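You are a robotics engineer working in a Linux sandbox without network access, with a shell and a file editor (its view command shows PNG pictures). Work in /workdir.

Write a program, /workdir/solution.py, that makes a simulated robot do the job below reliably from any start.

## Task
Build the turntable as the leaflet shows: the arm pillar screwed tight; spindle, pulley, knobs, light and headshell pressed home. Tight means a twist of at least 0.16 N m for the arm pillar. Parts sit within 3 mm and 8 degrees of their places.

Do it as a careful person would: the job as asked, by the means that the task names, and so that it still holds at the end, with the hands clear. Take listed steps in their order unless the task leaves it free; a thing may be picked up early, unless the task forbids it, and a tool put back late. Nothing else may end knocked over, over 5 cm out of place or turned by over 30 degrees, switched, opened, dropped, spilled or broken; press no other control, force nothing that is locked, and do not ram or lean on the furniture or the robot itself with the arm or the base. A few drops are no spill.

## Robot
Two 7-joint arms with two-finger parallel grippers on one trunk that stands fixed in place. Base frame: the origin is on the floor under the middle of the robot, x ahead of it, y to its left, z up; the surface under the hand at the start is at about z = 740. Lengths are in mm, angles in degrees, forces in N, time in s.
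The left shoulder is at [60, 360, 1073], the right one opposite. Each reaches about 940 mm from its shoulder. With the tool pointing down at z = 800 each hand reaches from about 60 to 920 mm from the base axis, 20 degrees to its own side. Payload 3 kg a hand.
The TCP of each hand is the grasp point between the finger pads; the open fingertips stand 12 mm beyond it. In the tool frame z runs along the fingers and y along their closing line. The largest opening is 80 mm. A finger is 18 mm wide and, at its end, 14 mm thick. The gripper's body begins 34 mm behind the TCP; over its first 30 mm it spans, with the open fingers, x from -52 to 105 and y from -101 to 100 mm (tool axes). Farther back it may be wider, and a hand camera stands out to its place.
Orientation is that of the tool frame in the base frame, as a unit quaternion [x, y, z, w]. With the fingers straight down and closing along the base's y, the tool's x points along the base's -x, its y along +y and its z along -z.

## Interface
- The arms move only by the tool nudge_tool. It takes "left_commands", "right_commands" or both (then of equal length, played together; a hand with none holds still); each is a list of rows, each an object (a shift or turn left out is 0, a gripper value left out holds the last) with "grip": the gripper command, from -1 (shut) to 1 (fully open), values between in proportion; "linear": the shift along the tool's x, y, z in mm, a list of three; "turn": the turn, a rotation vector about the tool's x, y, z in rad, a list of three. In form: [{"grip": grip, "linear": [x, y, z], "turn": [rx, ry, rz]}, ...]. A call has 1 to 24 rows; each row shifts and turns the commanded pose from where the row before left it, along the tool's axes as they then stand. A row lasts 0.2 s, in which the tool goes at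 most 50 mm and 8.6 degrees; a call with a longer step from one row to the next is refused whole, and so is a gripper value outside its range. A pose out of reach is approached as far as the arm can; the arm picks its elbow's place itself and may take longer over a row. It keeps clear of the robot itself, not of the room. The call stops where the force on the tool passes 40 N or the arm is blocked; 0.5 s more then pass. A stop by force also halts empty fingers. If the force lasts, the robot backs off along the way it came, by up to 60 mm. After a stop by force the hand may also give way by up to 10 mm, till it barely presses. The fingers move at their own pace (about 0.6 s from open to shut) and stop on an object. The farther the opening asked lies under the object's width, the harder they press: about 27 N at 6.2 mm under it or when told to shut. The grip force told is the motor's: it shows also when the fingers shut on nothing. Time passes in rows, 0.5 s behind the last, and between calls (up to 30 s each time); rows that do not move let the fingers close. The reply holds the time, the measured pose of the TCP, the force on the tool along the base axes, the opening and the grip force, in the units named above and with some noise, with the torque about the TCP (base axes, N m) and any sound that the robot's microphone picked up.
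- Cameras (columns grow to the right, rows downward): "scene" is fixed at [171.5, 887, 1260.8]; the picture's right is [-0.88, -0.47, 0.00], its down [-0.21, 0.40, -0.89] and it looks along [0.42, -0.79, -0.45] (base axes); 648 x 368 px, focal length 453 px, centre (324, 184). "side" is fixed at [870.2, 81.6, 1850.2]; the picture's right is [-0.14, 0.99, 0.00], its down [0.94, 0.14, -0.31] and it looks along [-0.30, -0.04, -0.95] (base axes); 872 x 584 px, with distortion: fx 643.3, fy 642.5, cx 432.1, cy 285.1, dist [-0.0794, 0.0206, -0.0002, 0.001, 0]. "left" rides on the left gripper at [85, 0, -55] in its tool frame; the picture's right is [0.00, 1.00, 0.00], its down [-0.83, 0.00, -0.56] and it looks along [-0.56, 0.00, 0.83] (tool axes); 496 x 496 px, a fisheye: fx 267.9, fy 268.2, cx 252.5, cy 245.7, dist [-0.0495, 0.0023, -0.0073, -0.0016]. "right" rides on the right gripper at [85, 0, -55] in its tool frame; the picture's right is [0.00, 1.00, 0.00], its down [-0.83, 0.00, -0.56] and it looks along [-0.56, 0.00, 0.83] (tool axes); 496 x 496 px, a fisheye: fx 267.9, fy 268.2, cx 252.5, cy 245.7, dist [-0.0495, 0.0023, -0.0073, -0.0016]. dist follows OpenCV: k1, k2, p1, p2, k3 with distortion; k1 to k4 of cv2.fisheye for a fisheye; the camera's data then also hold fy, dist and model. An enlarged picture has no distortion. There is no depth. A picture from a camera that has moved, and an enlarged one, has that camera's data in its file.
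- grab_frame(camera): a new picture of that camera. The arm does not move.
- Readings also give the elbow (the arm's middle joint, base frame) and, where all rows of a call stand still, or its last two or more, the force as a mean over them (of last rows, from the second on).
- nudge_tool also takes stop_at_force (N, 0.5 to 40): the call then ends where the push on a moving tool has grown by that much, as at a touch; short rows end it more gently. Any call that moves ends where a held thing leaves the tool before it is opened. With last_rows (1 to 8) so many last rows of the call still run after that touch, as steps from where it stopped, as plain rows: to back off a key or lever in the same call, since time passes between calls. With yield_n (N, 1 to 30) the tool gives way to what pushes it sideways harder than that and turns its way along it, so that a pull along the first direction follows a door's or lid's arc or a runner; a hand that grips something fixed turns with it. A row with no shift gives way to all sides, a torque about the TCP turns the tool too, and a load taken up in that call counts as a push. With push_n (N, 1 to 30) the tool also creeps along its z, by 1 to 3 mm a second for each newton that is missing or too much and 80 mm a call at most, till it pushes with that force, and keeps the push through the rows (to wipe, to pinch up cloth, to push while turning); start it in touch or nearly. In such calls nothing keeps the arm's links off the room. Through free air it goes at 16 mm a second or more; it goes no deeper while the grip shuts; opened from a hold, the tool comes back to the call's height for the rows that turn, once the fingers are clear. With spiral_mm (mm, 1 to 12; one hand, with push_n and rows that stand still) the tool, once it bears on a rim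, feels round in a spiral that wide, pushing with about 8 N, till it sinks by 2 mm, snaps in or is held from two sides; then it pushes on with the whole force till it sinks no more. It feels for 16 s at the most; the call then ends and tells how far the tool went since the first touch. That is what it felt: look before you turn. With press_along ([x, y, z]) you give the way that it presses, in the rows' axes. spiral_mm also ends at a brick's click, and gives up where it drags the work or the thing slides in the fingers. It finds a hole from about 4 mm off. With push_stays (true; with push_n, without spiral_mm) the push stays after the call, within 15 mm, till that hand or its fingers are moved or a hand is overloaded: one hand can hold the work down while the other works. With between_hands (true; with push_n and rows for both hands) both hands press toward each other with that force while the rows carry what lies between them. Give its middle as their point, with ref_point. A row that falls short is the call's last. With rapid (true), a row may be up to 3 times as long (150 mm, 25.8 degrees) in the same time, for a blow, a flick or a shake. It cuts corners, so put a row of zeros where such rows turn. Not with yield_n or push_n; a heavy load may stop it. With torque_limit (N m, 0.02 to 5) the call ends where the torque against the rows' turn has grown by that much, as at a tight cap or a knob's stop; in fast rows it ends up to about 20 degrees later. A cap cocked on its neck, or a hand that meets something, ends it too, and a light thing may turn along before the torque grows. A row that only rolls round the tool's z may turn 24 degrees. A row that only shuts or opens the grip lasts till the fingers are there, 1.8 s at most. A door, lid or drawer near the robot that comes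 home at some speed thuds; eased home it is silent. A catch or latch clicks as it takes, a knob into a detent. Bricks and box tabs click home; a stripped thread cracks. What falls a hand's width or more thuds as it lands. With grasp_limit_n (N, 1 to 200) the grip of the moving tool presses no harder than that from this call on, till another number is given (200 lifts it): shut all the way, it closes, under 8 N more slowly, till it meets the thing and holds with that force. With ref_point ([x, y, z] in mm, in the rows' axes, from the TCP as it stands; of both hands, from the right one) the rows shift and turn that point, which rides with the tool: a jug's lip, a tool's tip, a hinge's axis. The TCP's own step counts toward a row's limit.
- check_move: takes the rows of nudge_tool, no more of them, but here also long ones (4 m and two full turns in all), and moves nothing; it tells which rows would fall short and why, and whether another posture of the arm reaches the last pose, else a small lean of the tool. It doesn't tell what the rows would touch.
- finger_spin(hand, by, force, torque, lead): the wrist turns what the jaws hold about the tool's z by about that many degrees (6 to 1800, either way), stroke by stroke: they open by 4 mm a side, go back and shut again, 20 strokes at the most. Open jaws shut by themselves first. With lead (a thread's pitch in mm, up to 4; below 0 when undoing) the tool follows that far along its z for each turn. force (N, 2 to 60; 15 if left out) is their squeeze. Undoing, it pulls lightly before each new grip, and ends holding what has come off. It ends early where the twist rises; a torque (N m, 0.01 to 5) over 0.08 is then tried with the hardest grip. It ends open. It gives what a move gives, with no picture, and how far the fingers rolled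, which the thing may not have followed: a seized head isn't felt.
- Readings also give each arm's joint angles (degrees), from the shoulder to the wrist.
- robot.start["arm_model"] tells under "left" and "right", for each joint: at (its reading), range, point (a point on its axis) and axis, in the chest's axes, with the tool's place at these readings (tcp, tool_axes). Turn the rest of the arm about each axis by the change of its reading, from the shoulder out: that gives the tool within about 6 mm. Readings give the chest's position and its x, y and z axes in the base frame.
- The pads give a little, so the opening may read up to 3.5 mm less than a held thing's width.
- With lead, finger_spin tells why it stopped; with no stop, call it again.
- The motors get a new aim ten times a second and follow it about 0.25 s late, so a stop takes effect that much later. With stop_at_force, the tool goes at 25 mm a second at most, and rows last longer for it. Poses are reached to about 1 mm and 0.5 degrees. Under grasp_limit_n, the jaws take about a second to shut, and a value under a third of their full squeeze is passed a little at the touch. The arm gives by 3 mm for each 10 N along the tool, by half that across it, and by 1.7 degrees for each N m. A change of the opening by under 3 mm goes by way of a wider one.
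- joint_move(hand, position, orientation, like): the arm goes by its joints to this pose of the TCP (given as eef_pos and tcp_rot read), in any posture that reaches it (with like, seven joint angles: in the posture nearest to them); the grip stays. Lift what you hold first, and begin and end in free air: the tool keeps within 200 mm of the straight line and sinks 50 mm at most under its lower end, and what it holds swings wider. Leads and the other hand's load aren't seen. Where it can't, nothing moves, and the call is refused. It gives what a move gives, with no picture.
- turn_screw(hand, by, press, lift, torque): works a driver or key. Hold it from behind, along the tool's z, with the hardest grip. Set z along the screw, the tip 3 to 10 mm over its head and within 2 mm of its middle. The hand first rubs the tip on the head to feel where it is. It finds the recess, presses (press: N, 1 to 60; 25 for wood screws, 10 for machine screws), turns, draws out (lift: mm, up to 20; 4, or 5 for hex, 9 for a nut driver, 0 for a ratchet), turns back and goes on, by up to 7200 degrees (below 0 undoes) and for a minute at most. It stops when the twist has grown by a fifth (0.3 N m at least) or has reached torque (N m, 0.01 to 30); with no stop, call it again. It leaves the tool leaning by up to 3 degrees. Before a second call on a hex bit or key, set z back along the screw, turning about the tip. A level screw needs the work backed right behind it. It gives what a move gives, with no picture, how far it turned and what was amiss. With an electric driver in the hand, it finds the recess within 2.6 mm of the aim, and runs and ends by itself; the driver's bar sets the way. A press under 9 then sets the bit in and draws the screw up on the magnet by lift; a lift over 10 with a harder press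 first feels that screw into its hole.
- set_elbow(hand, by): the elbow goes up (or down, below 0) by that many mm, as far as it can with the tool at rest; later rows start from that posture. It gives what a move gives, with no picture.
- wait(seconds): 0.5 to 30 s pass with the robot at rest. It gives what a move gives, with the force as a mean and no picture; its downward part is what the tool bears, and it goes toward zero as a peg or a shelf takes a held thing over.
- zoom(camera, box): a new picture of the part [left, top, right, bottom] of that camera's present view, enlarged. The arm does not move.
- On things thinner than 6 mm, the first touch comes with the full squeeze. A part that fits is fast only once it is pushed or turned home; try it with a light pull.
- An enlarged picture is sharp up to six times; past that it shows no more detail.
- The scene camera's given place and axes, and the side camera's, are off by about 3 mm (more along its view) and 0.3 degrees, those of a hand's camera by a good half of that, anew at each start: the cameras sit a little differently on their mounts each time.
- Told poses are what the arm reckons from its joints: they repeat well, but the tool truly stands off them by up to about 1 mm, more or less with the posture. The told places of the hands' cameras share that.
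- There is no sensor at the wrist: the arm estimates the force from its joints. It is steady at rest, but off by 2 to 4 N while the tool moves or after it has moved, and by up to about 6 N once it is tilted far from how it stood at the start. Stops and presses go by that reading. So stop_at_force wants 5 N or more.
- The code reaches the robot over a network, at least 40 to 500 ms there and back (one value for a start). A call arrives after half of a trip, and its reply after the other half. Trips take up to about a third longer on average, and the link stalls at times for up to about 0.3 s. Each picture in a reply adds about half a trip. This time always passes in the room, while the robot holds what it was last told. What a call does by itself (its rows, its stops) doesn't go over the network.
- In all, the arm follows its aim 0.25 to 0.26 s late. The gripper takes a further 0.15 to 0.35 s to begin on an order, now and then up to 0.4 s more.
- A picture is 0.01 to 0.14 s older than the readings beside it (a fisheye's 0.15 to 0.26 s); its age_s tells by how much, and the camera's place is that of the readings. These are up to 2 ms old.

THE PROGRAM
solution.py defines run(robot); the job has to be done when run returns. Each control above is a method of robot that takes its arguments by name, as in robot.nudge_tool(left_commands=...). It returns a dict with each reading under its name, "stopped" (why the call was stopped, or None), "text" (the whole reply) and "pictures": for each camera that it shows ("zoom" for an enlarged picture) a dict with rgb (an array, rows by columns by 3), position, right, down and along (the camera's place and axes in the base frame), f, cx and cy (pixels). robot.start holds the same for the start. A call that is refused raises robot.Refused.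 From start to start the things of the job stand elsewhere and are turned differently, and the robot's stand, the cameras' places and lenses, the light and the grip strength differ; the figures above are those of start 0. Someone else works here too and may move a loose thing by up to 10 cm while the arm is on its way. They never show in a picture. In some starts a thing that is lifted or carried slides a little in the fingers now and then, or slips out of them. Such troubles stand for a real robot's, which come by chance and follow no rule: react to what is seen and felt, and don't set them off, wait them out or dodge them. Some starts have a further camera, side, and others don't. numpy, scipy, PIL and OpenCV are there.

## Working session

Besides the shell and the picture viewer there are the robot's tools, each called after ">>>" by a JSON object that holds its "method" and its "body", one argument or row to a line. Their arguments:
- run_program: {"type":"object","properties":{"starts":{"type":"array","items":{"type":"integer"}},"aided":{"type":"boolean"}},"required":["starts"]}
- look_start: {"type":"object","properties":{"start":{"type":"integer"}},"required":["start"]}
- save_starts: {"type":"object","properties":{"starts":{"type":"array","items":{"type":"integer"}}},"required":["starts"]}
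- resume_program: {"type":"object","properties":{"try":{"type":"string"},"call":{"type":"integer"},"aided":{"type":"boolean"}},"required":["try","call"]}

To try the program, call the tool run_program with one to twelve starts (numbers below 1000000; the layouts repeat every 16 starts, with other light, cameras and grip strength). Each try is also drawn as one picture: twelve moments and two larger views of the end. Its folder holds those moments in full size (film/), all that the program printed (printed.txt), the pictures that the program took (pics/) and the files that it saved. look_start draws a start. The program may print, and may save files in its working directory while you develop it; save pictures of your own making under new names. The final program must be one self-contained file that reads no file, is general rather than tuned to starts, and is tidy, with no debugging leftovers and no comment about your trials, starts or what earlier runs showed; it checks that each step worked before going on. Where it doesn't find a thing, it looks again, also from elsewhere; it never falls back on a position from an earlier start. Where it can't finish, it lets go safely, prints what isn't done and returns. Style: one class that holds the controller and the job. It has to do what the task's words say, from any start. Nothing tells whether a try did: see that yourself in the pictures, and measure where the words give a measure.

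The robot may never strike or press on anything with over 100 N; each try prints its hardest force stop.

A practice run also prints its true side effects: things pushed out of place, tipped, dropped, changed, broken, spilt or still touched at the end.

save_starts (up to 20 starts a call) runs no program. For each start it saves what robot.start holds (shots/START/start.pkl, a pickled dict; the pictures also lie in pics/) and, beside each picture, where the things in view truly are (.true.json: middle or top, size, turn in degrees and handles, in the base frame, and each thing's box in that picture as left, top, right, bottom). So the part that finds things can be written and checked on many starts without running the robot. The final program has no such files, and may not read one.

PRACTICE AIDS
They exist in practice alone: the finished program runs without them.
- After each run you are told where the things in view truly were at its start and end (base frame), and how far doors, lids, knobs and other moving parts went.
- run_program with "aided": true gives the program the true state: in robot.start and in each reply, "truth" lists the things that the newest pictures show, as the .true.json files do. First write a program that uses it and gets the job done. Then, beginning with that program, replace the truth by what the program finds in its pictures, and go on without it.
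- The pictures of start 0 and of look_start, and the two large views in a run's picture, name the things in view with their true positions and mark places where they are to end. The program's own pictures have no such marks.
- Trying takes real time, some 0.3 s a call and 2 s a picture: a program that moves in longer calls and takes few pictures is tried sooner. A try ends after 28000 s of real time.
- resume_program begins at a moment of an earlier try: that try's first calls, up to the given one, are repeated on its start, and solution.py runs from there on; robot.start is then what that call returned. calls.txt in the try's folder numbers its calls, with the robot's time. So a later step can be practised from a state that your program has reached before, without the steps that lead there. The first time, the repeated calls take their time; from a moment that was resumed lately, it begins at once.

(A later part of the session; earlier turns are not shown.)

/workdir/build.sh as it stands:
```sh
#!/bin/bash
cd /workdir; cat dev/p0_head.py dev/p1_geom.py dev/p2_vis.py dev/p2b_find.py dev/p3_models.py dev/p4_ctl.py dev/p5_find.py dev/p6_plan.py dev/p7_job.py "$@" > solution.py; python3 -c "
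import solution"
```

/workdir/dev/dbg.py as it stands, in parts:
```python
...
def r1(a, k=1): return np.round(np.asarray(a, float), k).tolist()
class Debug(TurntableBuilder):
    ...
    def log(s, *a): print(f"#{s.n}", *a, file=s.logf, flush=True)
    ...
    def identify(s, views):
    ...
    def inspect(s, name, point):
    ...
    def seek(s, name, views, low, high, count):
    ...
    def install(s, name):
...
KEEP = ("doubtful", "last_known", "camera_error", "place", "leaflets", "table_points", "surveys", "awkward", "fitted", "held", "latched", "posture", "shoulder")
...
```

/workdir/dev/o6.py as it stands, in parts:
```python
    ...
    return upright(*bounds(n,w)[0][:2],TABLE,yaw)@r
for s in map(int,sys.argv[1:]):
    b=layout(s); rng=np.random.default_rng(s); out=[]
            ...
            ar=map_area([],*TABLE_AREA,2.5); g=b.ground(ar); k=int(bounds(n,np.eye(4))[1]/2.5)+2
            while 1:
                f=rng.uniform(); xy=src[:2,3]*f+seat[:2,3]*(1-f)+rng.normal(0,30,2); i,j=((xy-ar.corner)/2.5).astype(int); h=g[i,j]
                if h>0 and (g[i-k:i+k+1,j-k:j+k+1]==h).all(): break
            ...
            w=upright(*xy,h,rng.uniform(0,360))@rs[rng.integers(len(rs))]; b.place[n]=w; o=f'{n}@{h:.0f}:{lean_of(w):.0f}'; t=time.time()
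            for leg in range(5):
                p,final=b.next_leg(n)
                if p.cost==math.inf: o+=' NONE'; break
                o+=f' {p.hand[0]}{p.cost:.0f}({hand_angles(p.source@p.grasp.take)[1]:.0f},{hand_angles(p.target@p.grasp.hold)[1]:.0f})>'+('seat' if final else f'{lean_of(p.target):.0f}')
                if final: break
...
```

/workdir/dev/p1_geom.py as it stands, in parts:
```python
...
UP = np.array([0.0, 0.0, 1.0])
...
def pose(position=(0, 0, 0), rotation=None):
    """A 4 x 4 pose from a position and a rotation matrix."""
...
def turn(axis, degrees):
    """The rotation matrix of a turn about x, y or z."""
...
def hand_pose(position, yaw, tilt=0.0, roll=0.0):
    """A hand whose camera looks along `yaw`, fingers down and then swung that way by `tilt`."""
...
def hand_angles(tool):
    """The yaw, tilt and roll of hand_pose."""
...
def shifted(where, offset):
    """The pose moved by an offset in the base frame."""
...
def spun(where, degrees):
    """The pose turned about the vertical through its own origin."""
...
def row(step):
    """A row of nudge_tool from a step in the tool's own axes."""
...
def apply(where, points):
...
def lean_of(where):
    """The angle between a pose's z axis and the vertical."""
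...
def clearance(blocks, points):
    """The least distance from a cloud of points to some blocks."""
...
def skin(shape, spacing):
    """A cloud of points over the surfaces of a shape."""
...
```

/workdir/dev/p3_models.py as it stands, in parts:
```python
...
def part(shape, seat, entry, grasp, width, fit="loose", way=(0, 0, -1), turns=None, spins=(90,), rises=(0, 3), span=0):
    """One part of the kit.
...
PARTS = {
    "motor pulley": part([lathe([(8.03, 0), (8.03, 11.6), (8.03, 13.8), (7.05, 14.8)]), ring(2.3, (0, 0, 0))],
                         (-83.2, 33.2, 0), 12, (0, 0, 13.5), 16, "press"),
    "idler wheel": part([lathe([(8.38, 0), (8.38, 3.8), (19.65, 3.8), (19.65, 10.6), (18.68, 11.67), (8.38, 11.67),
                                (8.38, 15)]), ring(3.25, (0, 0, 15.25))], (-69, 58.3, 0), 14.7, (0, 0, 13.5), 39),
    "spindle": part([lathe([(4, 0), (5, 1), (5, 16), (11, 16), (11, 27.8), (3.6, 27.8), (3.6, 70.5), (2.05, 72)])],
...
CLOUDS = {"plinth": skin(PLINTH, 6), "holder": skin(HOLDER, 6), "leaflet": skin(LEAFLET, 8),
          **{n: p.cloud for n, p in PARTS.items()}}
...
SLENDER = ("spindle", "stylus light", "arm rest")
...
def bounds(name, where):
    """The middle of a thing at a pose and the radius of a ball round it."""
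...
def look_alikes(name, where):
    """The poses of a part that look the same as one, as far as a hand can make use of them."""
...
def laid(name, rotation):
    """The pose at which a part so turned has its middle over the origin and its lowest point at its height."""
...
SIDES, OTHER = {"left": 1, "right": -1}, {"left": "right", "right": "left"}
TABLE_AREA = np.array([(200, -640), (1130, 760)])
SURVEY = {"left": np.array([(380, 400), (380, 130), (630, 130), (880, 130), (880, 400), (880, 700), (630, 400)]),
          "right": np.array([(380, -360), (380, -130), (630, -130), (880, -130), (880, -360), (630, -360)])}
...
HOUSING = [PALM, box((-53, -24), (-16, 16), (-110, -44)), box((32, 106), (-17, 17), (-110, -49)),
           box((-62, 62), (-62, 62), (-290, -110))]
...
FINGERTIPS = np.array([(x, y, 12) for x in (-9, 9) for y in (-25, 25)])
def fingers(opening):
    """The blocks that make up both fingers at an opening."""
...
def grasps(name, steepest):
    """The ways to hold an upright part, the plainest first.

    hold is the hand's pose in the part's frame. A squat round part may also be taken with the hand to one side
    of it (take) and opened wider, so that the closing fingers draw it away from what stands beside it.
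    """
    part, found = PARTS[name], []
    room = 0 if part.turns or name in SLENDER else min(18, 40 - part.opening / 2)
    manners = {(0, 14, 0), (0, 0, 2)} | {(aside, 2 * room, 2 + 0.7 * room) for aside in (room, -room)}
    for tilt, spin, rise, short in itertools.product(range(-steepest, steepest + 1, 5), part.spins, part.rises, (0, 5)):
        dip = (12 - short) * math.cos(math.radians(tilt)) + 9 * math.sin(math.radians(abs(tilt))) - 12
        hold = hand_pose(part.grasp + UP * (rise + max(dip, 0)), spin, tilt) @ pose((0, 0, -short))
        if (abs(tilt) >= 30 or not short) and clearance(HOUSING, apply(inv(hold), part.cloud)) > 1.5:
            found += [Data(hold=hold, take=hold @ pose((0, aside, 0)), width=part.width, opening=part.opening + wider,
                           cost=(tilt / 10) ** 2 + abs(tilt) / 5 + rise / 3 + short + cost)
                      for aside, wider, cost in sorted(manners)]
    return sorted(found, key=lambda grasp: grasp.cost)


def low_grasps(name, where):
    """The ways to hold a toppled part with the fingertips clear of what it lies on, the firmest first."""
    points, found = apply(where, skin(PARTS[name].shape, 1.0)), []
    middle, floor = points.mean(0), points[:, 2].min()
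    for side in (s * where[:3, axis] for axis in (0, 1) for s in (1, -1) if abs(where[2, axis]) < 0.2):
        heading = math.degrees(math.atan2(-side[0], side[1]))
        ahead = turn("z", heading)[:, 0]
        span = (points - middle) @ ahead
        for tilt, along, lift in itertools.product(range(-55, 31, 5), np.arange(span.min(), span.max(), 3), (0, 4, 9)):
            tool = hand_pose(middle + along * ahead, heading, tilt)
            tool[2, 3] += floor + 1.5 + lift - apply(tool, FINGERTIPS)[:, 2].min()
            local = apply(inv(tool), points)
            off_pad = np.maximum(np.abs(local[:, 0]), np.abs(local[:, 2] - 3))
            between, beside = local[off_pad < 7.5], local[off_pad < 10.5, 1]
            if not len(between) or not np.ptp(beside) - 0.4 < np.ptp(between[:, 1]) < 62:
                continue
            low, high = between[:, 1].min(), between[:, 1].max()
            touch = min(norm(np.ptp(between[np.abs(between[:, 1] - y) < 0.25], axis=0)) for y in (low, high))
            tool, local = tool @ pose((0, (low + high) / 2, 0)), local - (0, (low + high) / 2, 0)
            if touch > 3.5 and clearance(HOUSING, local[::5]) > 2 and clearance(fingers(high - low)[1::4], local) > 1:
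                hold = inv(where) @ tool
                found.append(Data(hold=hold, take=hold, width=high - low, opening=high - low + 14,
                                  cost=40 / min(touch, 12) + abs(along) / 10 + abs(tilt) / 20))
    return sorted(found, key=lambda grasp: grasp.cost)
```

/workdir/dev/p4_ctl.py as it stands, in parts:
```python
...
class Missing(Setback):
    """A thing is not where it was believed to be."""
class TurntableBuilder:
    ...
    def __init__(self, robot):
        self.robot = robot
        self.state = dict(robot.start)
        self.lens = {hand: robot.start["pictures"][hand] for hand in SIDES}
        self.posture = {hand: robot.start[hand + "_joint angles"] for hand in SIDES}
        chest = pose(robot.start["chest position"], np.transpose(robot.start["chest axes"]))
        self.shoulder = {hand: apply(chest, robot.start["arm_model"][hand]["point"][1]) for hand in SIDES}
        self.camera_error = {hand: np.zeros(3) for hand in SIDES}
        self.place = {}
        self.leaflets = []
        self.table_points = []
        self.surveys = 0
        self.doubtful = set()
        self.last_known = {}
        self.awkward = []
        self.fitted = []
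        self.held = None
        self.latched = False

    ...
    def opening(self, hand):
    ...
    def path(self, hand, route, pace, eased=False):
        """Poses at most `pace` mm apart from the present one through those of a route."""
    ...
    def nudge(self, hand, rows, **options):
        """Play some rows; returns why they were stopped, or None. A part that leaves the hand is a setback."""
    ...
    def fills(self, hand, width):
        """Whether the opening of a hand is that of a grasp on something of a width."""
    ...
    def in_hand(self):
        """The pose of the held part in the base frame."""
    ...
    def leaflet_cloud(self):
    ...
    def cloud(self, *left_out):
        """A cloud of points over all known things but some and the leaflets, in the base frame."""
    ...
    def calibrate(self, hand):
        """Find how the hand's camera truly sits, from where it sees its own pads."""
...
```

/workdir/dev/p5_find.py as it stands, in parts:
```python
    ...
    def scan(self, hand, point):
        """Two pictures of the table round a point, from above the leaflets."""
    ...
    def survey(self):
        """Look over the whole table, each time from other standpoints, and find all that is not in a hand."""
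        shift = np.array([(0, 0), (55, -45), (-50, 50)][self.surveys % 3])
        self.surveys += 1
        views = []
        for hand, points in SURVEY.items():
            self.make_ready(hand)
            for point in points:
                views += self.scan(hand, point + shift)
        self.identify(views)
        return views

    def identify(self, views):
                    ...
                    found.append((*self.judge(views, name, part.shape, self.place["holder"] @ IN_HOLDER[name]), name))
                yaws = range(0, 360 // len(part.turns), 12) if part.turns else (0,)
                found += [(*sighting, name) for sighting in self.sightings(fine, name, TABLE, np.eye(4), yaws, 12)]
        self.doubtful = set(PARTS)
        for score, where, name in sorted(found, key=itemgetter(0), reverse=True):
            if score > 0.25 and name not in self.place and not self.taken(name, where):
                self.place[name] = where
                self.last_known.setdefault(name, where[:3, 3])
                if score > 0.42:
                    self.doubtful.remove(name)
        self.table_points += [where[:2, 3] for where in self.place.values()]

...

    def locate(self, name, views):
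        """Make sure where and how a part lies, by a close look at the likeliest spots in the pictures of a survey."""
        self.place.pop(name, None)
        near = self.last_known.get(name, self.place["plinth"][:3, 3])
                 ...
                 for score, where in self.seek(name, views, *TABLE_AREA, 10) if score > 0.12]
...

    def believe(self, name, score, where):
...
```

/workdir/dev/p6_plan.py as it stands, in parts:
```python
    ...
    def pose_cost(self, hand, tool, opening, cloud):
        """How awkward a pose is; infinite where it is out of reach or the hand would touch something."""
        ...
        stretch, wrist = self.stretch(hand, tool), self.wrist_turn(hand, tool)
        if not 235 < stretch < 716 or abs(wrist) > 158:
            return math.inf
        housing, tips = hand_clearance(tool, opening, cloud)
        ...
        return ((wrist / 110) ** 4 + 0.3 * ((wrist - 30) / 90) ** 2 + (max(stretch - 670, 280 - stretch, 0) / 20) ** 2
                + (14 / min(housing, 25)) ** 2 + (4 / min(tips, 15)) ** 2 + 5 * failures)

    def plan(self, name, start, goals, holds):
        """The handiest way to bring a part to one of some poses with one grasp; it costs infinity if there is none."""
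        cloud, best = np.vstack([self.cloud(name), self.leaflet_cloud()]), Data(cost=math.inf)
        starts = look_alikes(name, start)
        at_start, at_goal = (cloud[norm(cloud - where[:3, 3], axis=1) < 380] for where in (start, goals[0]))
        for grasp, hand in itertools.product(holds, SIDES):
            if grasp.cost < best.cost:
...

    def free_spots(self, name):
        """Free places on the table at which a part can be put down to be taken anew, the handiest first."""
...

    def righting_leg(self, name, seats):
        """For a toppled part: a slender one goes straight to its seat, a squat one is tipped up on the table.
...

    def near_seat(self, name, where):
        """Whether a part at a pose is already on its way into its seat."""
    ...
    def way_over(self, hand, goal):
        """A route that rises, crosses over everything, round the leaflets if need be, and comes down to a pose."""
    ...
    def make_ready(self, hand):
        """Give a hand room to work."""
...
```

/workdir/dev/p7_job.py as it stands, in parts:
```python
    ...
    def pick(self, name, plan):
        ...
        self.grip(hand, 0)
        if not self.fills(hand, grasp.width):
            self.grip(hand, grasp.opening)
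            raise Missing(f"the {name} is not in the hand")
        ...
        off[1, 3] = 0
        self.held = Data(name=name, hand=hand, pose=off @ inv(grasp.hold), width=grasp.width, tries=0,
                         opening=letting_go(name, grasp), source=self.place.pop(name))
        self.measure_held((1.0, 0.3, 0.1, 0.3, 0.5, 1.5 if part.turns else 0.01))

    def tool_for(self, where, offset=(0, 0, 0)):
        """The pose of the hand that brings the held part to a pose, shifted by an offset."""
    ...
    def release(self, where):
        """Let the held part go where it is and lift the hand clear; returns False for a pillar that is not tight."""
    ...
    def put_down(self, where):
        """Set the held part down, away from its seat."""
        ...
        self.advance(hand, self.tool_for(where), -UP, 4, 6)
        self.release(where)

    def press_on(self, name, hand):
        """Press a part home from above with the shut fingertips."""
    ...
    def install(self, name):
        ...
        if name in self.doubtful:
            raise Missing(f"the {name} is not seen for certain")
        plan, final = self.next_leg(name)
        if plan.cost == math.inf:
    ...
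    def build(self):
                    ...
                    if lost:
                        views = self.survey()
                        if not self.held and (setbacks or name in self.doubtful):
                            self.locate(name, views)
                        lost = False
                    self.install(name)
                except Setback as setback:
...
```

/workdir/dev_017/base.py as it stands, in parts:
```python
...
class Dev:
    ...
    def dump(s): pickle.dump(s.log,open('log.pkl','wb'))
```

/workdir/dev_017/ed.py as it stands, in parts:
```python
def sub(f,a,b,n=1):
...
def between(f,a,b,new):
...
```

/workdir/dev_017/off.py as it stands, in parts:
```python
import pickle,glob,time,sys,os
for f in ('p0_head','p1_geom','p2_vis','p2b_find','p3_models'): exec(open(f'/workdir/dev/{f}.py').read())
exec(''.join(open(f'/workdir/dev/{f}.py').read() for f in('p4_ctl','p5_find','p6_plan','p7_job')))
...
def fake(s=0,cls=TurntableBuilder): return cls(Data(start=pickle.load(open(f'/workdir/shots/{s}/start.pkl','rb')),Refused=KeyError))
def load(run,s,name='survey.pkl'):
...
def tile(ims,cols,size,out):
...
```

```bash
cd /workdir && cat dev/ed.py; cat > /tmp/e1.py <<'EOF'
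exec(open('/workdir/dev/ed.py').read())
between('p6_plan','    def righting_leg(','    def near_seat(','''    def tipping_leg(self, name, start, seats, spots):
        """The plan that swings a toppled part up: a slender one straight into its seat, any other on the table."""
        holds, slender = low_grasps(name, start), name in SLENDER
        best, final = self.plan(name, start, seats if slender else [], holds), True
        for spot, swing, axis in itertools.product(spots, (90,) if slender else (80, 70), level_axes(start)):
            tipped = laid(name, Rotation.from_rotvec(axis * swing, degrees=True).as_matrix() @ start[:3, :3])
            if best.cost > (60 if final else 25) and lean_of(tipped) < lean_of(start) - 50:
                leg = self.plan(name, start, [spun(spot, yaw) @ tipped for yaw in range(0, 360, 20)],
                                [grasp for grasp in holds if abs((start @ grasp.hold)[:3, 1] @ axis) > 0.9])
                if leg.cost + 30 * slender < best.cost:
                    best, final = leg, False
        return best, final

    def righting_leg(self, name, seats):
        """Tip a toppled part up; where it lies badly for that, first lay it on a free spot."""
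        start, spots = self.place[name], self.free_spots(name)[:2]
        best, final = self.tipping_leg(name, start, seats, spots)
        foot = math.degrees(math.atan2(-start[1, 2], -start[0, 2]))
        for spot, yaw in itertools.product(spots, (0, 180, 90, -90)) if best.cost > 40 else ():
            relay = spot @ laid(name, turn("z", yaw - foot) @ start[:3, :3])
            leg = self.plan(name, start, [relay], low_grasps(name, start))
            if leg.cost < math.inf and self.tipping_leg(name, relay, seats, [spot])[0].cost + 15 < best.cost:
                return leg, False
        return best, final

''')
sub('p6_plan','''        starts = look_alikes(name, start)
        at_start, at_goal = (cloud[norm(cloud - where[:3, 3], axis=1) < 380] for where in (start, goals[0]))
        for grasp, hand in itertools.product(holds, SIDES):''','''        starts = look_alikes(name, start)
        at_start, at_goal = (cloud[norm(cloud - where[:3, 3], axis=1) < 380] for where in (start, goals[0]))
        for grasp, hand in itertools.product(holds, SIDES):''')
sub('p6_plan','''best, final = self.plan(name, start, seats if slender else [], holds), True''','''best, final = self.plan(name, start, seats, holds if slender else []), True''')
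sub('p6_plan','''        if not 235 < stretch < 716 or abs(wrist) > 158:
            return math.inf''','''        slant = 180 - lean_of(tool)
        if not 235 < stretch < 716 or abs(wrist) > 158 or slant > 66:
            return math.inf''')
sub('p6_plan','''+ (4 / min(tips, 15)) ** 2 + 5 * failures)''','''+ (4 / min(tips, 15)) ** 2 + (slant / 40) ** 4 + 5 * failures)''')
sub('p3_models','''def low_grasps(name, where):''','''def level_axes(where):
    """The directions of a pose's axes, either way, that lie about level."""
    return [sign * where[:3, axis] for axis in range(3) for sign in (1, -1) if abs(where[2, axis]) < 0.3]


def low_grasps(name, where):''')
sub('p3_models','''    for side in (s * where[:3, axis] for axis in (0, 1) for s in (1, -1) if abs(where[2, axis]) < 0.2):''','''    for side in level_axes(where):''')
EOF
python3 /tmp/e1.py && (timeout 560 python3 dev/o6.py 0 2 > /tmp/o6a.txt 2>&1 & timeout 560 python3 dev/o6.py 1 3 > /tmp/o6b.txt 2>&1; wait; cat /tmp/o6a.txt /tmp/o6b.txt)
```

```text
def sub(f,a,b,n=1):
    f='/workdir/dev/'+f+'.py'; s=open(f).read(); assert a in s,(f,a); open(f,'w').write(s.replace(a,b,n))
def between(f,a,b,new):
    f='/workdir/dev/'+f+'.py'; s=open(f).read(); i=s.index(a); j=s.index(b,i) if b else len(s); open(f,'w').write(s[:i]+new+s[j:])
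0 motor pulley@740:90 l13(30,-50)>10 r1(-0,-0)>seat 1s
   spindle@784:90 l16(30,-60)>seat 21s
   stylus light@740:90 r12(-35,55)>seat 5s
   pitch knob@740:180 l11(30,-50)>100 l20(30,-50)>10 r2(-0,-0)>seat 48s
   volume knob@784:90 r23(15,-55)>20 l1(-0,-0)>seat 5s
   arm pillar@740:107 r17(15,-55)>37 l1(-0,-0)>seat 8s
   arm rest@740:90 r16(-40,50)>seat 7s
   record weight@740:180 r10(30,-50)>100 r10(30,-50)>37 r1(-0,-0)>seat 51s
   headshell@740:85 l18(30,-50)>5 r2(-0,-0)>seat 3s
   counterweight@760:90 r10(30,-50)>10 r1(-0,-0)>seat 3s
2 motor pulley@784:90 l9(30,-40)>20 r1(-0,-0)>seat 3s
   spindle@740:90 NONE 72s
   stylus light@784:90 l15(25,-65)>seat 13s
   pitch knob@740:180 l9(30,-50)>100 r8(-40,30)>20 l2(-0,-0)>seat 23s
   volume knob@740:90 l12(5,5)>90 r10(30,-50)>10 l1(-0,-0)>seat 15s
   arm pillar@740:107 l10(-50,30)>27 r1(-0,-0)>seat 4s
   arm rest@784:93 r6(-0,-0)>93 l15(-45,48)>seat 28s
   record weight@740:180 r9(30,-50)>100 r10(30,-50)>37 l1(-0,-0)>seat 21s
   headshell@740:166 r19(25,-51)>100 r12(30,-50)>5 l1(-0,-0)>seat 5s
   counterweight@740:90 r10(30,-50)>10 r1(-0,-0)>seat 4s
1 motor pulley@740:90 l24(20,-50)>20 l1(-0,-0)>seat 2s
   spindle@740:90 l7(5,5)>90 r20(-45,45)>seat 44s
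   stylus light@784:90 l13(-35,55)>seat 8s
   pitch knob@740:90 l7(-5,-5)>90 l12(-40,30)>20 l2(-0,-0)>seat 13s
   volume knob@740:90 l5(-0,-0)>90 l10(30,-50)>10 l1(-0,-0)>seat 6s
   arm pillar@740:107 r18(30,-50)>27 l1(-0,-0)>seat 5s
   arm rest@740:93 NONE 60s
   record weight@740:117 NONE 19s
   headshell@740:85 r7(15,15)>85 l12(30,-50)>5 l1(-0,-0)>seat 17s
   counterweight@740:90 r9(30,-50)>10 l1(-0,-0)>seat 4s
```

```bash
cd /workdir && python3 - <<'EOF'
s=open('dev/o6.py').read()
s=s.replace("if p.cost==math.inf: o+=' NONE'; break","if p.cost==math.inf:\n                    o+=' NONE'; pickle.dump((n,{k:getattr(b,k) for k in KEEP}),open(f'/tmp/none_{s}_{n[-4:]}.pkl','wb')); break")
s=s.replace("            for leg in range(5):","            for leg in range(5 if not ONLY or n in ONLY else 0):").replace("for s in map(int,sys.argv[1:]):","ONLY=os.environ.get('ONLY','')\nfor s in map(int,sys.argv[1:]):")
s=s.replace("            while 1:\n","            for it in range(3000):\n").replace("rng.normal(0,30,2)","rng.normal(0,30+it/50,2)")
open('dev/o6.py','w').write(s)
EOF
(ONLY="spindle" timeout 560 python3 dev/o6.py 2 > /tmp/o6a.txt 2>&1 & ONLY="arm rest,record weight" timeout 560 python3 dev/o6.py 1 > /tmp/o6b.txt 2>&1; wait; grep NONE /tmp/o6a.txt /tmp/o6b.txt)
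cat > dev/o7.py <<'EOF'
exec(open('/workdir/dev/off.py').read())
ims=[]
for f in sys.argv[1:]:
    n,st=pickle.load(open(f,'rb')); b=fake(0); vars(b).update(st)
    im=np.full((900,900,3),255,np.uint8)
    def draw(c,col):
        for x,y,z in c: cv2.circle(im,(int(450-(y-100)*0.9),int(950-x*0.9)),1,col or (0,int(min(255,(z-740)*2)),0),-1)
    draw(b.leaflet_cloud(),(200,200,200)); draw(b.cloud(n),None); draw(apply(b.place[n],CLOUDS[n]),(255,0,0))
    for sp in b.free_spots(n): cv2.circle(im,(int(450-(sp[1,3]-100)*0.9),int(950-sp[0,3]*0.9)),8,(0,0,255),1)
    ims.append(im); h=low_grasps(n,b.place[n]); cloud=np.vstack([b.cloud(n),b.leaflet_cloud()])
    print(n,len(h),r1(b.place[n][:3,3]),[(hand,round(c),r1(hand_angles(b.place[n]@g.take),0)) for c,hand,g in sorted(((b.pose_cost(hand,b.place[n]@g.take,g.opening,cloud),hand,g) for g in h for hand in SIDES),key=itemgetter(0))[:4] if c<1e9])
tile(ims,3,600,'pics/m1.png')
EOF
python3 dev/o7.py /tmp/none_*.pkl
```

```text
/tmp/o6a.txt:   spindle@740:90 NONE 62s
/tmp/o6b.txt:   arm rest@740:93 NONE 50s
/tmp/o6b.txt:   record weight@740:117 NONE 16s
record weight 834 [755.3, -73.8, 763.1] []
arm rest 1318 [585.2, -164.0, 748.4] []
spindle 1466 [721.5, -109.4, 751.0] [('right', 11, [-12.0, -25.0, -0.0]), ('right', 15, [78.0, -0.0, 0.0]), ('right', 15, [78.0, -0.0, 0.0])]
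```

View /workdir/pics/m1.png

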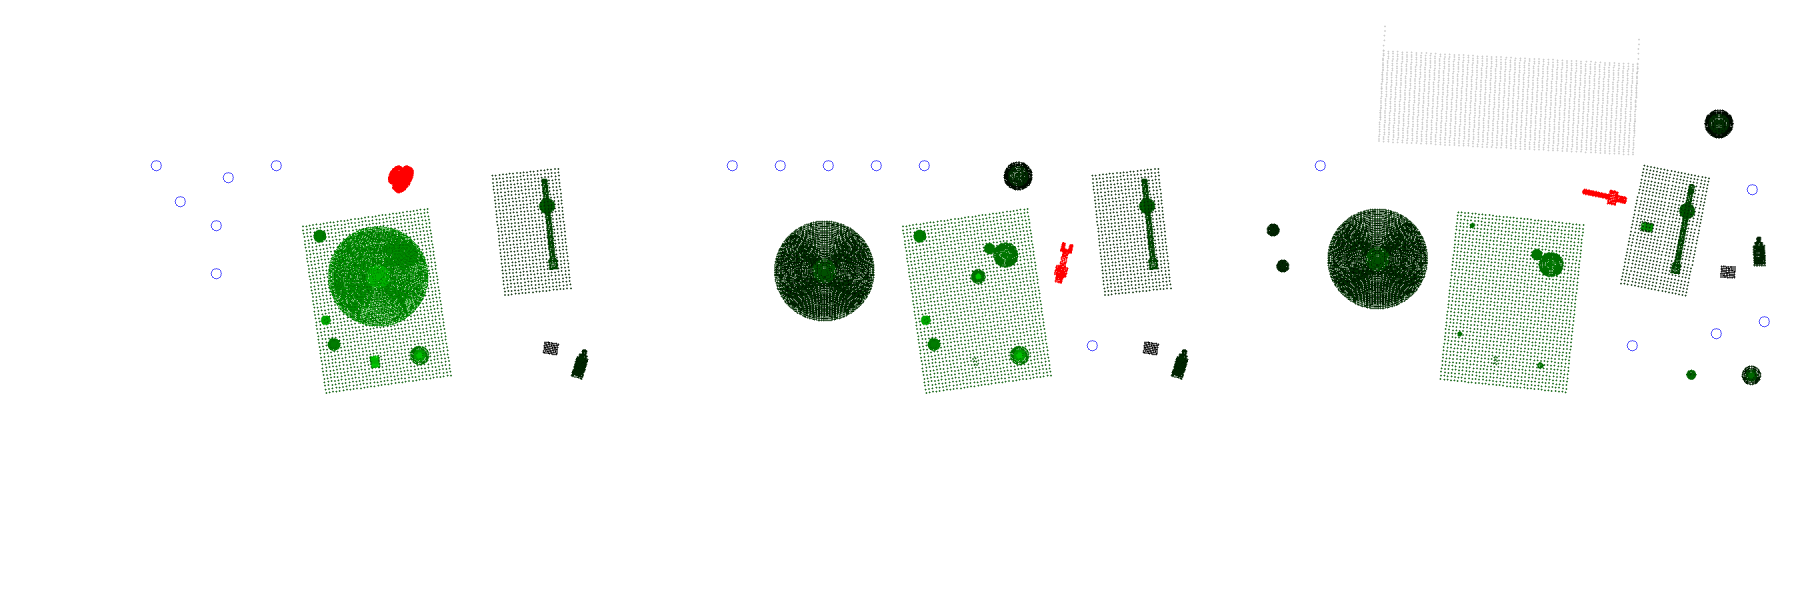

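```bash
cd /workdir && cat > /tmp/e1.py <<'EOF'
exec(open('/workdir/dev/ed.py').read())
between('p3_models','def low_grasps(name, where):',None,'''def low_grasps(name, where, firm):
    """The ways to hold a toppled part with the fingertips clear of what it lies on, the firmest first.

    Firm ones have the pads square on the part; the others, from any side, only serve to shift it.
    """
    points, found = apply(where, skin(PARTS[name].shape, 1.0)), []
    middle, floor = points.mean(0), points[:, 2].min()
    headings = [math.degrees(math.atan2(-x, y)) for x, y, _ in level_axes(where)]
    for heading in headings if firm else headings[0] + np.arange(0, 360, 22.5):
        ahead = turn("z", heading)[:, 0]
        span = (points - middle) @ ahead
        for tilt, along, lift in itertools.product(range(-55, 31, 5 if firm else 11),
                                                   np.arange(span.min(), span.max(), 3), (0, 4, 9)):
            tool = hand_pose(middle + along * ahead, heading, tilt)
            tool[2, 3] += floor + 1.5 + lift - apply(tool, FINGERTIPS)[:, 2].min()
            local = apply(inv(tool), points)
            off_pad = np.maximum(np.abs(local[:, 0]), np.abs(local[:, 2] - 3))
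            between, beside = local[off_pad < 7.5], local[off_pad < 10.5, 1]
            if not len(between) or not np.ptp(beside) - (0.4 if firm else 4) < np.ptp(between[:, 1]) < 66:
                continue
            low, high = between[:, 1].min(), between[:, 1].max()
            touch = min(norm(np.ptp(between[np.abs(between[:, 1] - y) < 0.25], axis=0)) for y in (low, high))
            tool, local = tool @ pose((0, (low + high) / 2, 0)), local - (0, (low + high) / 2, 0)
            if ((touch > 3.5 or not firm) and clearance(HOUSING, local[::5]) > 2
                    and clearance(fingers(high - low)[1::4], local) > 1):
                hold = inv(where) @ tool
                found.append(Data(hold=hold, take=hold, width=high - low, opening=high - low + 14, firm=firm,
                                  cost=40 / np.clip(touch, 3, 12) + abs(along) / 10 + abs(tilt) / 20))
    return sorted(found, key=lambda grasp: grasp.cost)
''')
sub('p3_models','''opening=part.opening + wider,
                           cost=''','''opening=part.opening + wider,
                           firm=True, cost=''')
between('p6_plan','    def tipping_leg(','    def near_seat(','''    def tipping_leg(self, name, start, holds, seats, spots):
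        """The plan that swings a toppled part up: a slender one straight into its seat, any other on the table."""
        slender = name in SLENDER
        best, final = self.plan(name, start, seats, holds if slender else []), True
        for spot, swing, axis in itertools.product(spots, (90,) if slender else (80, 70), level_axes(start)):
            tipped = laid(name, Rotation.from_rotvec(axis * swing, degrees=True).as_matrix() @ start[:3, :3])
            if best.cost > 25 + 35 * slender and lean_of(tipped) < lean_of(start) - 50:
                leg = self.plan(name, start, [spun(spot, yaw) @ tipped for yaw in range(0, 360, 20)],
                                [grasp for grasp in holds if abs((start @ grasp.hold)[:3, 1] @ axis) > 0.9])
                if leg.cost + 30 * slender < best.cost:
                    best, final = leg, False
        return best, final

    def righting_leg(self, name, seats):
        """Tip a toppled part up; where it lies badly for that, first lay it on a free spot."""
        start, spots = self.place[name], self.free_spots(name)
        holds = low_grasps(name, start, True)
        best, final = self.tipping_leg(name, start, holds, seats, spots[:2])
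        if best.cost > 40:
            any_holds = sorted(holds + low_grasps(name, start, False), key=lambda grasp: grasp.cost)
            foot = math.degrees(math.atan2(-start[1, 2], -start[0, 2]))
            for spot, yaw in itertools.product(spots, (0, 180, 90, -90)):
                relay = spot @ laid(name, turn("z", yaw - foot) @ start[:3, :3])
                leg = self.plan(name, start, [relay], any_holds)
                if leg.cost < math.inf and self.tipping_leg(name, relay, holds, seats, [spot])[0].cost < best.cost - 15:
                    return leg, False
        return best, final

''')
sub('p7_job','''        if not self.fills(hand, grasp.width):
''','''        width = grasp.width if grasp.firm else np.clip(self.opening(hand), 7, grasp.width + 4)
        if not self.fills(hand, width):
''')
sub('p7_job','pose=off @ inv(grasp.hold), width=grasp.width,','pose=off @ inv(grasp.hold), width=width,')
EOF
python3 /tmp/e1.py && (ONLY="spindle" timeout 560 python3 dev/o6.py 2 > /tmp/o6a.txt 2>&1 & ONLY="arm rest,record weight" timeout 560 python3 dev/o6.py 1 > /tmp/o6b.txt 2>&1; wait; grep -v " 0s" /tmp/o6a.txt /tmp/o6b.txt)
```

```text
/tmp/o6a.txt:   spindle@740:90 r20(-0,-0)>90 r16(30,-60)>seat 66s
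/tmp/o6b.txt:   arm rest@740:93 l11(-5,-5)>93 l18(-45,48)>seat 23s
/tmp/o6b.txt:   record weight@740:117 l20(-11,-11)>117 l10(30,-50)>37 l1(-0,-0)>seat 18s
```

```bash
cd /workdir && ls runs/017_start2/*.pkl runs/017_start2/*/*.pkl runs/016_start8/*.pkl runs/016_start8/*/*.pkl runs/014_*/*/*.pkl 2>/dev/null | head -40; cat dev/o1.py
```

```text
runs/016_start8/states.pkl
runs/016_start8/survey1.pkl
runs/016_start8/survey3.pkl
runs/016_start8/survey4.pkl
runs/016_start8/survey5.pkl
runs/016_start8/survey6.pkl
runs/017_start2/states.pkl
runs/017_start2/survey1.pkl
runs/017_start2/survey2.pkl
runs/017_start2/survey3.pkl
runs/017_start2/survey4.pkl
runs/017_start2/survey5.pkl
exec(open('/workdir/dev/off.py').read())
for s in map(int,sys.argv[2:]):
    vs,t=load(int(sys.argv[1]),s); b=fake(); t0=time.time(); b.identify(vs)
    print(s,f"{time.time()-t0:.0f}s",[(r1(w[:2,3],0),round(yaw_of(w))) for w in b.leaflets],[(n,r1(norm(b.place[n][:3,3]-t[n][:3,3])),round(gap(b.place[n],t[n])[1])) if n in b.place else n+' MISSING' for n in t if n!='leaflet' and (n not in b.place or max(gap(b.place[n],t[n]))>3)])
```

```bash
cd /workdir && ls runs/01[467]*/survey*.pkl | tr '\n' ' '; cat > dev/o8.py <<'EOF'
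exec(open('/workdir/dev/off.py').read())
class B(TurntableBuilder):
    def judge(s,views,name,shape,guess):
        r=super().judge(views,name,shape,guess); s.J.append((name,*r)); return r
for a in sys.argv[1:]:
    run,s,k,*seek=a.split(':'); f=f'runs/{int(run):03d}_start{s}/survey{k}.pkl'
    d=pickle.load(open(f,'rb')); vs,t=load(int(run),s,f'survey{k}.pkl'); b=fake(0,B); b.J=[]; b.fitted=list(d[2]) if len(d)>2 else []
    t0=time.time(); b.identify(vs); o=[]
    for n in PARTS:
        if n in b.fitted or n not in t: continue
        tr=max([sc for m,sc,w in b.J if m==n and norm(w[:3,3]-t[n][:3,3])<5],default=0); fa=max([sc for m,sc,w in b.J if m==n and norm(w[:3,3]-t[n][:3,3])>=5],default=0)
        o.append(f"{n.split()[0][:5]}{n[-1]} {tr:.2f}/{fa:.2f}")
    print(a,f'{time.time()-t0:.0f}s',' '.join(o),flush=True)
    for n in seek:
        t0=time.time(); b.place.pop(n,None); r=b.seek(n,vs,*TABLE_AREA,10)
        print('   seek',n,f'{time.time()-t0:.0f}s',[(round(sc,2),r1(bounds(n,w)[0],0),round(lean_of(w))) for sc,w in r[:8]],flush=True)
EOF
(timeout 570 python3 dev/o8.py "17:2:2:spindle" "17:2:3:spindle" 17:0:1 17:4:1 17:6:1 17:2:1 > /tmp/a.txt 2>&1 & timeout 570 python3 dev/o8.py "16:8:3:motor pulley" "16:8:4:motor pulley" 16:1:1 16:8:1 14:12: 14:9: > /tmp/b.txt 2>&1; wait; cat /tmp/a.txt /tmp/b.txt)
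```

```text
runs/014_start0/survey.pkl runs/014_start12/survey.pkl runs/014_start2/survey.pkl runs/014_start4/survey.pkl runs/014_start6/survey.pkl runs/014_start9/survey.pkl runs/016_start1/survey1.pkl runs/016_start8/survey1.pkl runs/016_start8/survey3.pkl runs/016_start8/survey4.pkl runs/016_start8/survey5.pkl runs/016_start8/survey6.pkl runs/017_start0/survey1.pkl runs/017_start2/survey1.pkl runs/017_start2/survey2.pkl runs/017_start2/survey3.pkl runs/017_start2/survey4.pkl runs/017_start2/survey5.pkl runs/017_start4/survey1.pkl runs/017_start4/survey2.pkl runs/017_start6/survey1.pkl runs/017_start6/survey2.pkl runs/017_start6/survey5.pkl 17:2:2:spindle 64s spinde 0.00/0.23 stylut 0.53/0.24 pitchb 0.68/0.23 volumb 0.49/0.32 armr 0.65/0.02 armt 0.44/0.07 plattr 0.76/0.07 recort 0.46/0.25 toneam 0.54/0.29 headsl 0.36/0.00 countt 0.25/0.31
   seek spindle 40s [(np.float64(0.35), [777.0, -80.0, 751.0], 90), (np.float64(0.23), [696.0, 315.0, 775.0], 90), (np.float64(0.21), [626.0, 380.0, 776.0], 90), (np.float64(0.2), [686.0, 262.0, 775.0], 90), (np.float64(0.2), [736.0, -130.0, 769.0], 90), (np.float64(0.2), [694.0, 627.0, 776.0], 0), (np.float64(0.18), [692.0, 278.0, 775.0], 90), (np.float64(0.18), [593.0, 376.0, 776.0], 90)]
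17:2:3:spindle 62s spinde 0.00/0.12 stylut 0.48/0.26 pitchb 0.72/0.23 volumb 0.64/0.30 armr 0.67/0.05 armt 0.40/0.14 plattr 0.73/0.07 recort 0.63/0.28 toneam 0.45/0.21 headsl 0.64/0.42 countt 0.49/0.20
   seek spindle 37s [(np.float64(0.33), [778.0, -80.0, 751.0], 90), (np.float64(0.28), [789.0, -53.0, 752.0], 90), (np.float64(0.23), [594.0, 377.0, 774.0], 90), (np.float64(0.22), [584.0, 373.0, 774.0], 90), (np.float64(0.21), [564.0, 358.0, 774.0], 90), (np.float64(0.2), [607.0, 382.0, 774.0], 90), (np.float64(0.18), [596.0, -176.0, 770.0], 90), (np.float64(0.18), [673.0, 247.0, 774.0], 90)]
17:0:1 60s motory 0.69/0.05 idlerl 0.78/0.05 spinde 0.56/0.18 stylut 0.44/0.28 pitchb 0.70/0.19 volumb 0.62/0.33 armr 0.61/0.05 armt 0.45/0.08 plattr 0.85/0.04 recort 0.61/0.21 toneam 0.50/0.23 headsl 0.53/0.41 countt 0.51/0.14
17:4:1 63s motory 0.72/0.19 idlerl 0.79/0.10 spinde 0.54/0.20 stylut 0.52/0.22 pitchb 0.76/0.12 volumb 0.63/0.30 armr 0.61/0.06 armt 0.34/0.20 plattr 0.78/0.07 recort 0.65/0.23 toneam 0.55/0.32 headsl 0.51/0.40 countt 0.57/0.25
17:6:1 69s motory 0.77/0.04 idlerl 0.81/0.07 spinde 0.60/0.32 stylut 0.53/0.27 pitchb 0.72/0.22 volumb 0.44/0.37 armr 0.69/0.04 armt 0.49/0.05 plattr 0.83/0.08 recort 0.67/0.22 toneam 0.55/0.28 headsl 0.56/0.43 countt 0.66/0.13
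17:2:1 62s motory 0.75/0.08 idlerl 0.84/0.12 spinde 0.54/0.16 stylut 0.52/0.25 pitchb 0.73/0.25 volumb 0.64/0.33 armr 0.67/0.04 armt 0.56/0.04 plattr 0.82/0.13 recort 0.64/0.22 toneam 0.48/0.28 headsl 0.58/0.42 countt 0.63/0.14
16:8:3:motor pulley 66s motory 0.00/0.23 idlerl 0.60/0.13 spinde 0.52/0.16 stylut 0.61/0.25 pitchb 0.59/0.28 volumb 0.45/0.31 armr 0.64/0.04 armt 0.52/0.08 plattr 0.69/0.12 recort 0.64/0.18 toneam 0.50/0.27 headsl 0.52/0.35 countt 0.36/0.19
   seek motor pulley 29s [(np.float64(0.4), [559.0, 19.0, 791.0], 0), (np.float64(0.33), [559.0, 19.0, 790.0], 180), (np.float64(0.23), [538.0, 607.0, 747.0], 0), (np.float64(0.06), [742.0, 682.0, 746.0], 0), (np.float64(0.05), [585.0, -76.0, 767.0], 90), (np.float64(0.04), [632.0, -135.0, 767.0], 90), (np.float64(0.04), [559.0, 19.0, 791.0], 90), (np.float64(0.04), [744.0, 680.0, 747.0], 180)]
16:8:4:motor pulley 65s motory 0.00/0.22 idlerl 0.05/0.09 spinde 0.62/0.13 stylut 0.54/0.20 pitchb 0.65/0.21 volumb 0.63/0.29 armr 0.66/0.11 armt 0.39/0.04 plattr 0.74/0.12 recort 0.67/0.25 toneam 0.44/0.27 headsl 0.44/0.28 countt 0.41/0.21
   seek motor pulley 25s [(np.float64(0.54), [559.0, 19.0, 790.0], 0), (np.float64(0.43), [559.0, 19.0, 790.0], 180), (np.float64(0.27), [534.0, 610.0, 748.0], 90), (np.float64(0.22), [535.0, 610.0, 747.0], 180), (np.float64(0.21), [535.0, 611.0, 747.0], 0), (np.float64(0.13), [559.0, 18.0, 791.0], 90), (np.float64(0.04), [622.0, -228.0, 748.0], 180), (np.float64(0.04), [650.0, -132.0, 765.0], 0)]
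16:1:1 60s motory 0.75/0.02 idlerl 0.80/0.20 spinde 0.60/0.15 stylut 0.47/0.15 pitchb 0.75/0.27 volumb 0.70/0.36 armr 0.65/0.02 armt 0.39/0.10 plattr 0.84/0.09 recort 0.64/0.12 toneam 0.52/0.33 headsl 0.50/0.44 countt 0.44/0.30
16:8:1 70s motory 0.76/0.23 idlerl 0.79/0.10 spinde 0.57/0.11 stylut 0.55/0.21 pitchb 0.65/0.25 volumb 0.63/0.31 armr 0.65/0.03 armt 0.57/0.04 plattr 0.85/0.12 recort 0.69/0.23 toneam 0.48/0.29 headsl 0.47/0.29 countt 0.41/0.10
14:12: 81s motory 0.76/0.25 idlerl 0.79/0.13 spinde 0.54/0.14 stylut 0.60/0.22 pitchb 0.76/0.20 volumb 0.63/0.35 armr 0.69/0.05 armt 0.39/0.15 plattr 0.80/0.06 recort 0.61/0.24 toneam 0.43/0.32 headsl 0.49/0.32 countt 0.73/0.14
14:9: 78s motory 0.73/0.17 idlerl 0.73/0.09 spinde 0.55/0.13 stylut 0.60/0.18 pitchb 0.70/0.18 volumb 0.61/0.26 armr 0.66/0.04 armt 0.41/0.07 plattr 0.79/0.05 recort 0.55/0.22 toneam 0.48/0.30 headsl 0.53/0.27 countt 0.69/0.39
```

```bash
cd /workdir && cat > /tmp/e1.py <<'EOF'
exec(open('/workdir/dev/ed.py').read())
between('p5_find','    def locate(','    def judge(','''    def likely_spots(self, name):
        """Where to look for a part: where it is believed to be, then where the last survey shows its like."""
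        if name in self.place:
            yield bounds(name, self.place.pop(name))[0]
        near = self.last_known.get(name, self.place["plinth"][:3, 3])
        found = [(score / math.hypot(1, norm(where[:3, 3] - near) / 250), bounds(name, where)[0])
                 for score, where in self.seek(name, self.views, *TABLE_AREA, 10) if score > 0.12]
        yield from (spot for _, spot in sorted(found, key=itemgetter(0), reverse=True))

    def locate(self, name):
        """Make sure where and how a part lies, by close looks at the likeliest spots."""
        best, seen = (0.0, None), []
        for spot in self.likely_spots(name):
            if all(norm(spot - other) > 15 for other in seen):
                seen.append(spot)
                with contextlib.suppress(Setback):
                    best = max(best, self.inspect(name, spot), key=itemgetter(0))
            if best[0] > 0.5 or len(seen) > 4:
                break
        if best[0] < 0.3:
            raise Missing(f"the {name} is not to be seen")
        self.place[name], self.last_known[name] = best[1], best[1][:3, 3]
        self.doubtful.remove(name)

''')
sub('p5_find','''        views = []
        for hand, points in SURVEY.items():
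            self.make_ready(hand)
            for point in points:
                views += self.scan(hand, point + shift)
        self.identify(views)
        return views
''','''        self.views = []
        for hand, points in SURVEY.items():
            self.make_ready(hand)
            for point in points:
                self.views += self.scan(hand, point + shift)
        self.identify(self.views)
''')
sub('p5_find','if score > 0.42:','if score > 0.45:')
sub('p4_ctl','''        self.surveys = 0
''','''        self.surveys = 0
        self.views = []
''')
sub('p7_job','''            raise Missing(f"the {name} is not seen for certain")
''','''            self.locate(name)
''')
sub('p7_job','''            self.place.pop(name)
            self.believe(name, *self.inspect(name, bounds(name, plan.target)[0]))
''','')
sub('p7_job','''        self.release(where)

    def press_on''','''        self.doubtful.add(self.held.name)
        self.release(where)

    def press_on''')
sub('p7_job','''                        views = self.survey()
                        if not self.held and (setbacks or name in self.doubtful):
                            self.locate(name, views)
                        lost = False
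''','''                        self.survey()
                        self.doubtful.update([name] if setbacks else [])
                        lost = False
''')
EOF
python3 /tmp/e1.py
cat > dev/drop.py <<'EOF'

class Dropper(Debug):
    DROP = [n for n in PARTS if n not in ("tonearm", "platter", "idler wheel")]
    LIMIT = 4
    def __init__(s, robot):
        super().__init__(robot); s.dropped = set(); s.rng = np.random.default_rng(int(abs(robot.start["left_eef_pos"][0] * 10)) + SEED); s.local = None
    def line_up(s, seat):
        name, hand = s.held.name, s.held.hand
        if name in s.DROP and name not in s.dropped:
            s.dropped.add(name); part = PARTS[name]
            route = s.way_over(hand, s.tool_for(s.place["plinth"] @ shifted(seat, -(part.entry + 5) * part.way), UP * 35))
            poses = s.path(hand, route[:-1], 20); k = int(s.rng.uniform(0.15, 0.95) * len(poses))
            s.nudge(hand, [row(inv(a) @ b) for a, b in zip(poses[:k], poses[1:k + 1])] or [{}])
            s.log("DROP", name, r1(s.in_hand()[:3, 3], 0)); s.local = name
            s.nudge(hand, [row(pose((0, 0, 0)))| {"grip": 1}])
        super().line_up(seat)
    def survey(s):
        name, s.local = s.local, None
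        if name is None: return super().survey()
        s.surveys += 1; s.views = []; near = s.last_known[name][:2]
        for hand, points in SURVEY.items():
            points = [p for p in points if norm(p - near) < 270]
            if points: s.make_ready(hand)
            for p in points: s.views += s.scan(hand, p)
        _pickle.dump(([{k: v for k, v in vars(v).items() if k not in ('screens', 'tensor')} for v in s.views], s.truth, s.fitted), open(f"survey{s.surveys}.pkl", "wb"))
    def build(s):
        for hand in SIDES: s.calibrate(hand)
        lost = True
        NEEDS = {"platter": "spindle", "record weight": "platter", "tonearm": "arm pillar", "headshell": "tonearm", "counterweight": "tonearm"}
        for name in PARTS:
            if name in NEEDS and NEEDS[name] not in s.fitted: continue
            setbacks = 0
            for _ in range(14):
                try:
                    if lost:
                        s.survey(); s.doubtful.update([name] if setbacks else []); lost = False
                    s.install(name)
                except Setback as setback:
                    print(f"Setback: {setback}.")
                    setbacks, lost = setbacks + 1, lost or isinstance(setback, Missing)
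                    if s.local is None and not s.held and name in s.last_known and "to be seen" not in str(setback) and isinstance(setback, Missing): s.local = name
                if name in s.fitted or setbacks > s.LIMIT: break
            if name not in s.fitted:
                s.log("GIVE UP", name); s.local = None; lost = False
                if s.held: s.put_down(s.held.source)
                s.place.pop(name, None)
SEED = 0
def run(robot): Dropper(robot).run()
EOF
./build.sh dev/dbg.py dev/drop.py
```

```text
(no output)
```

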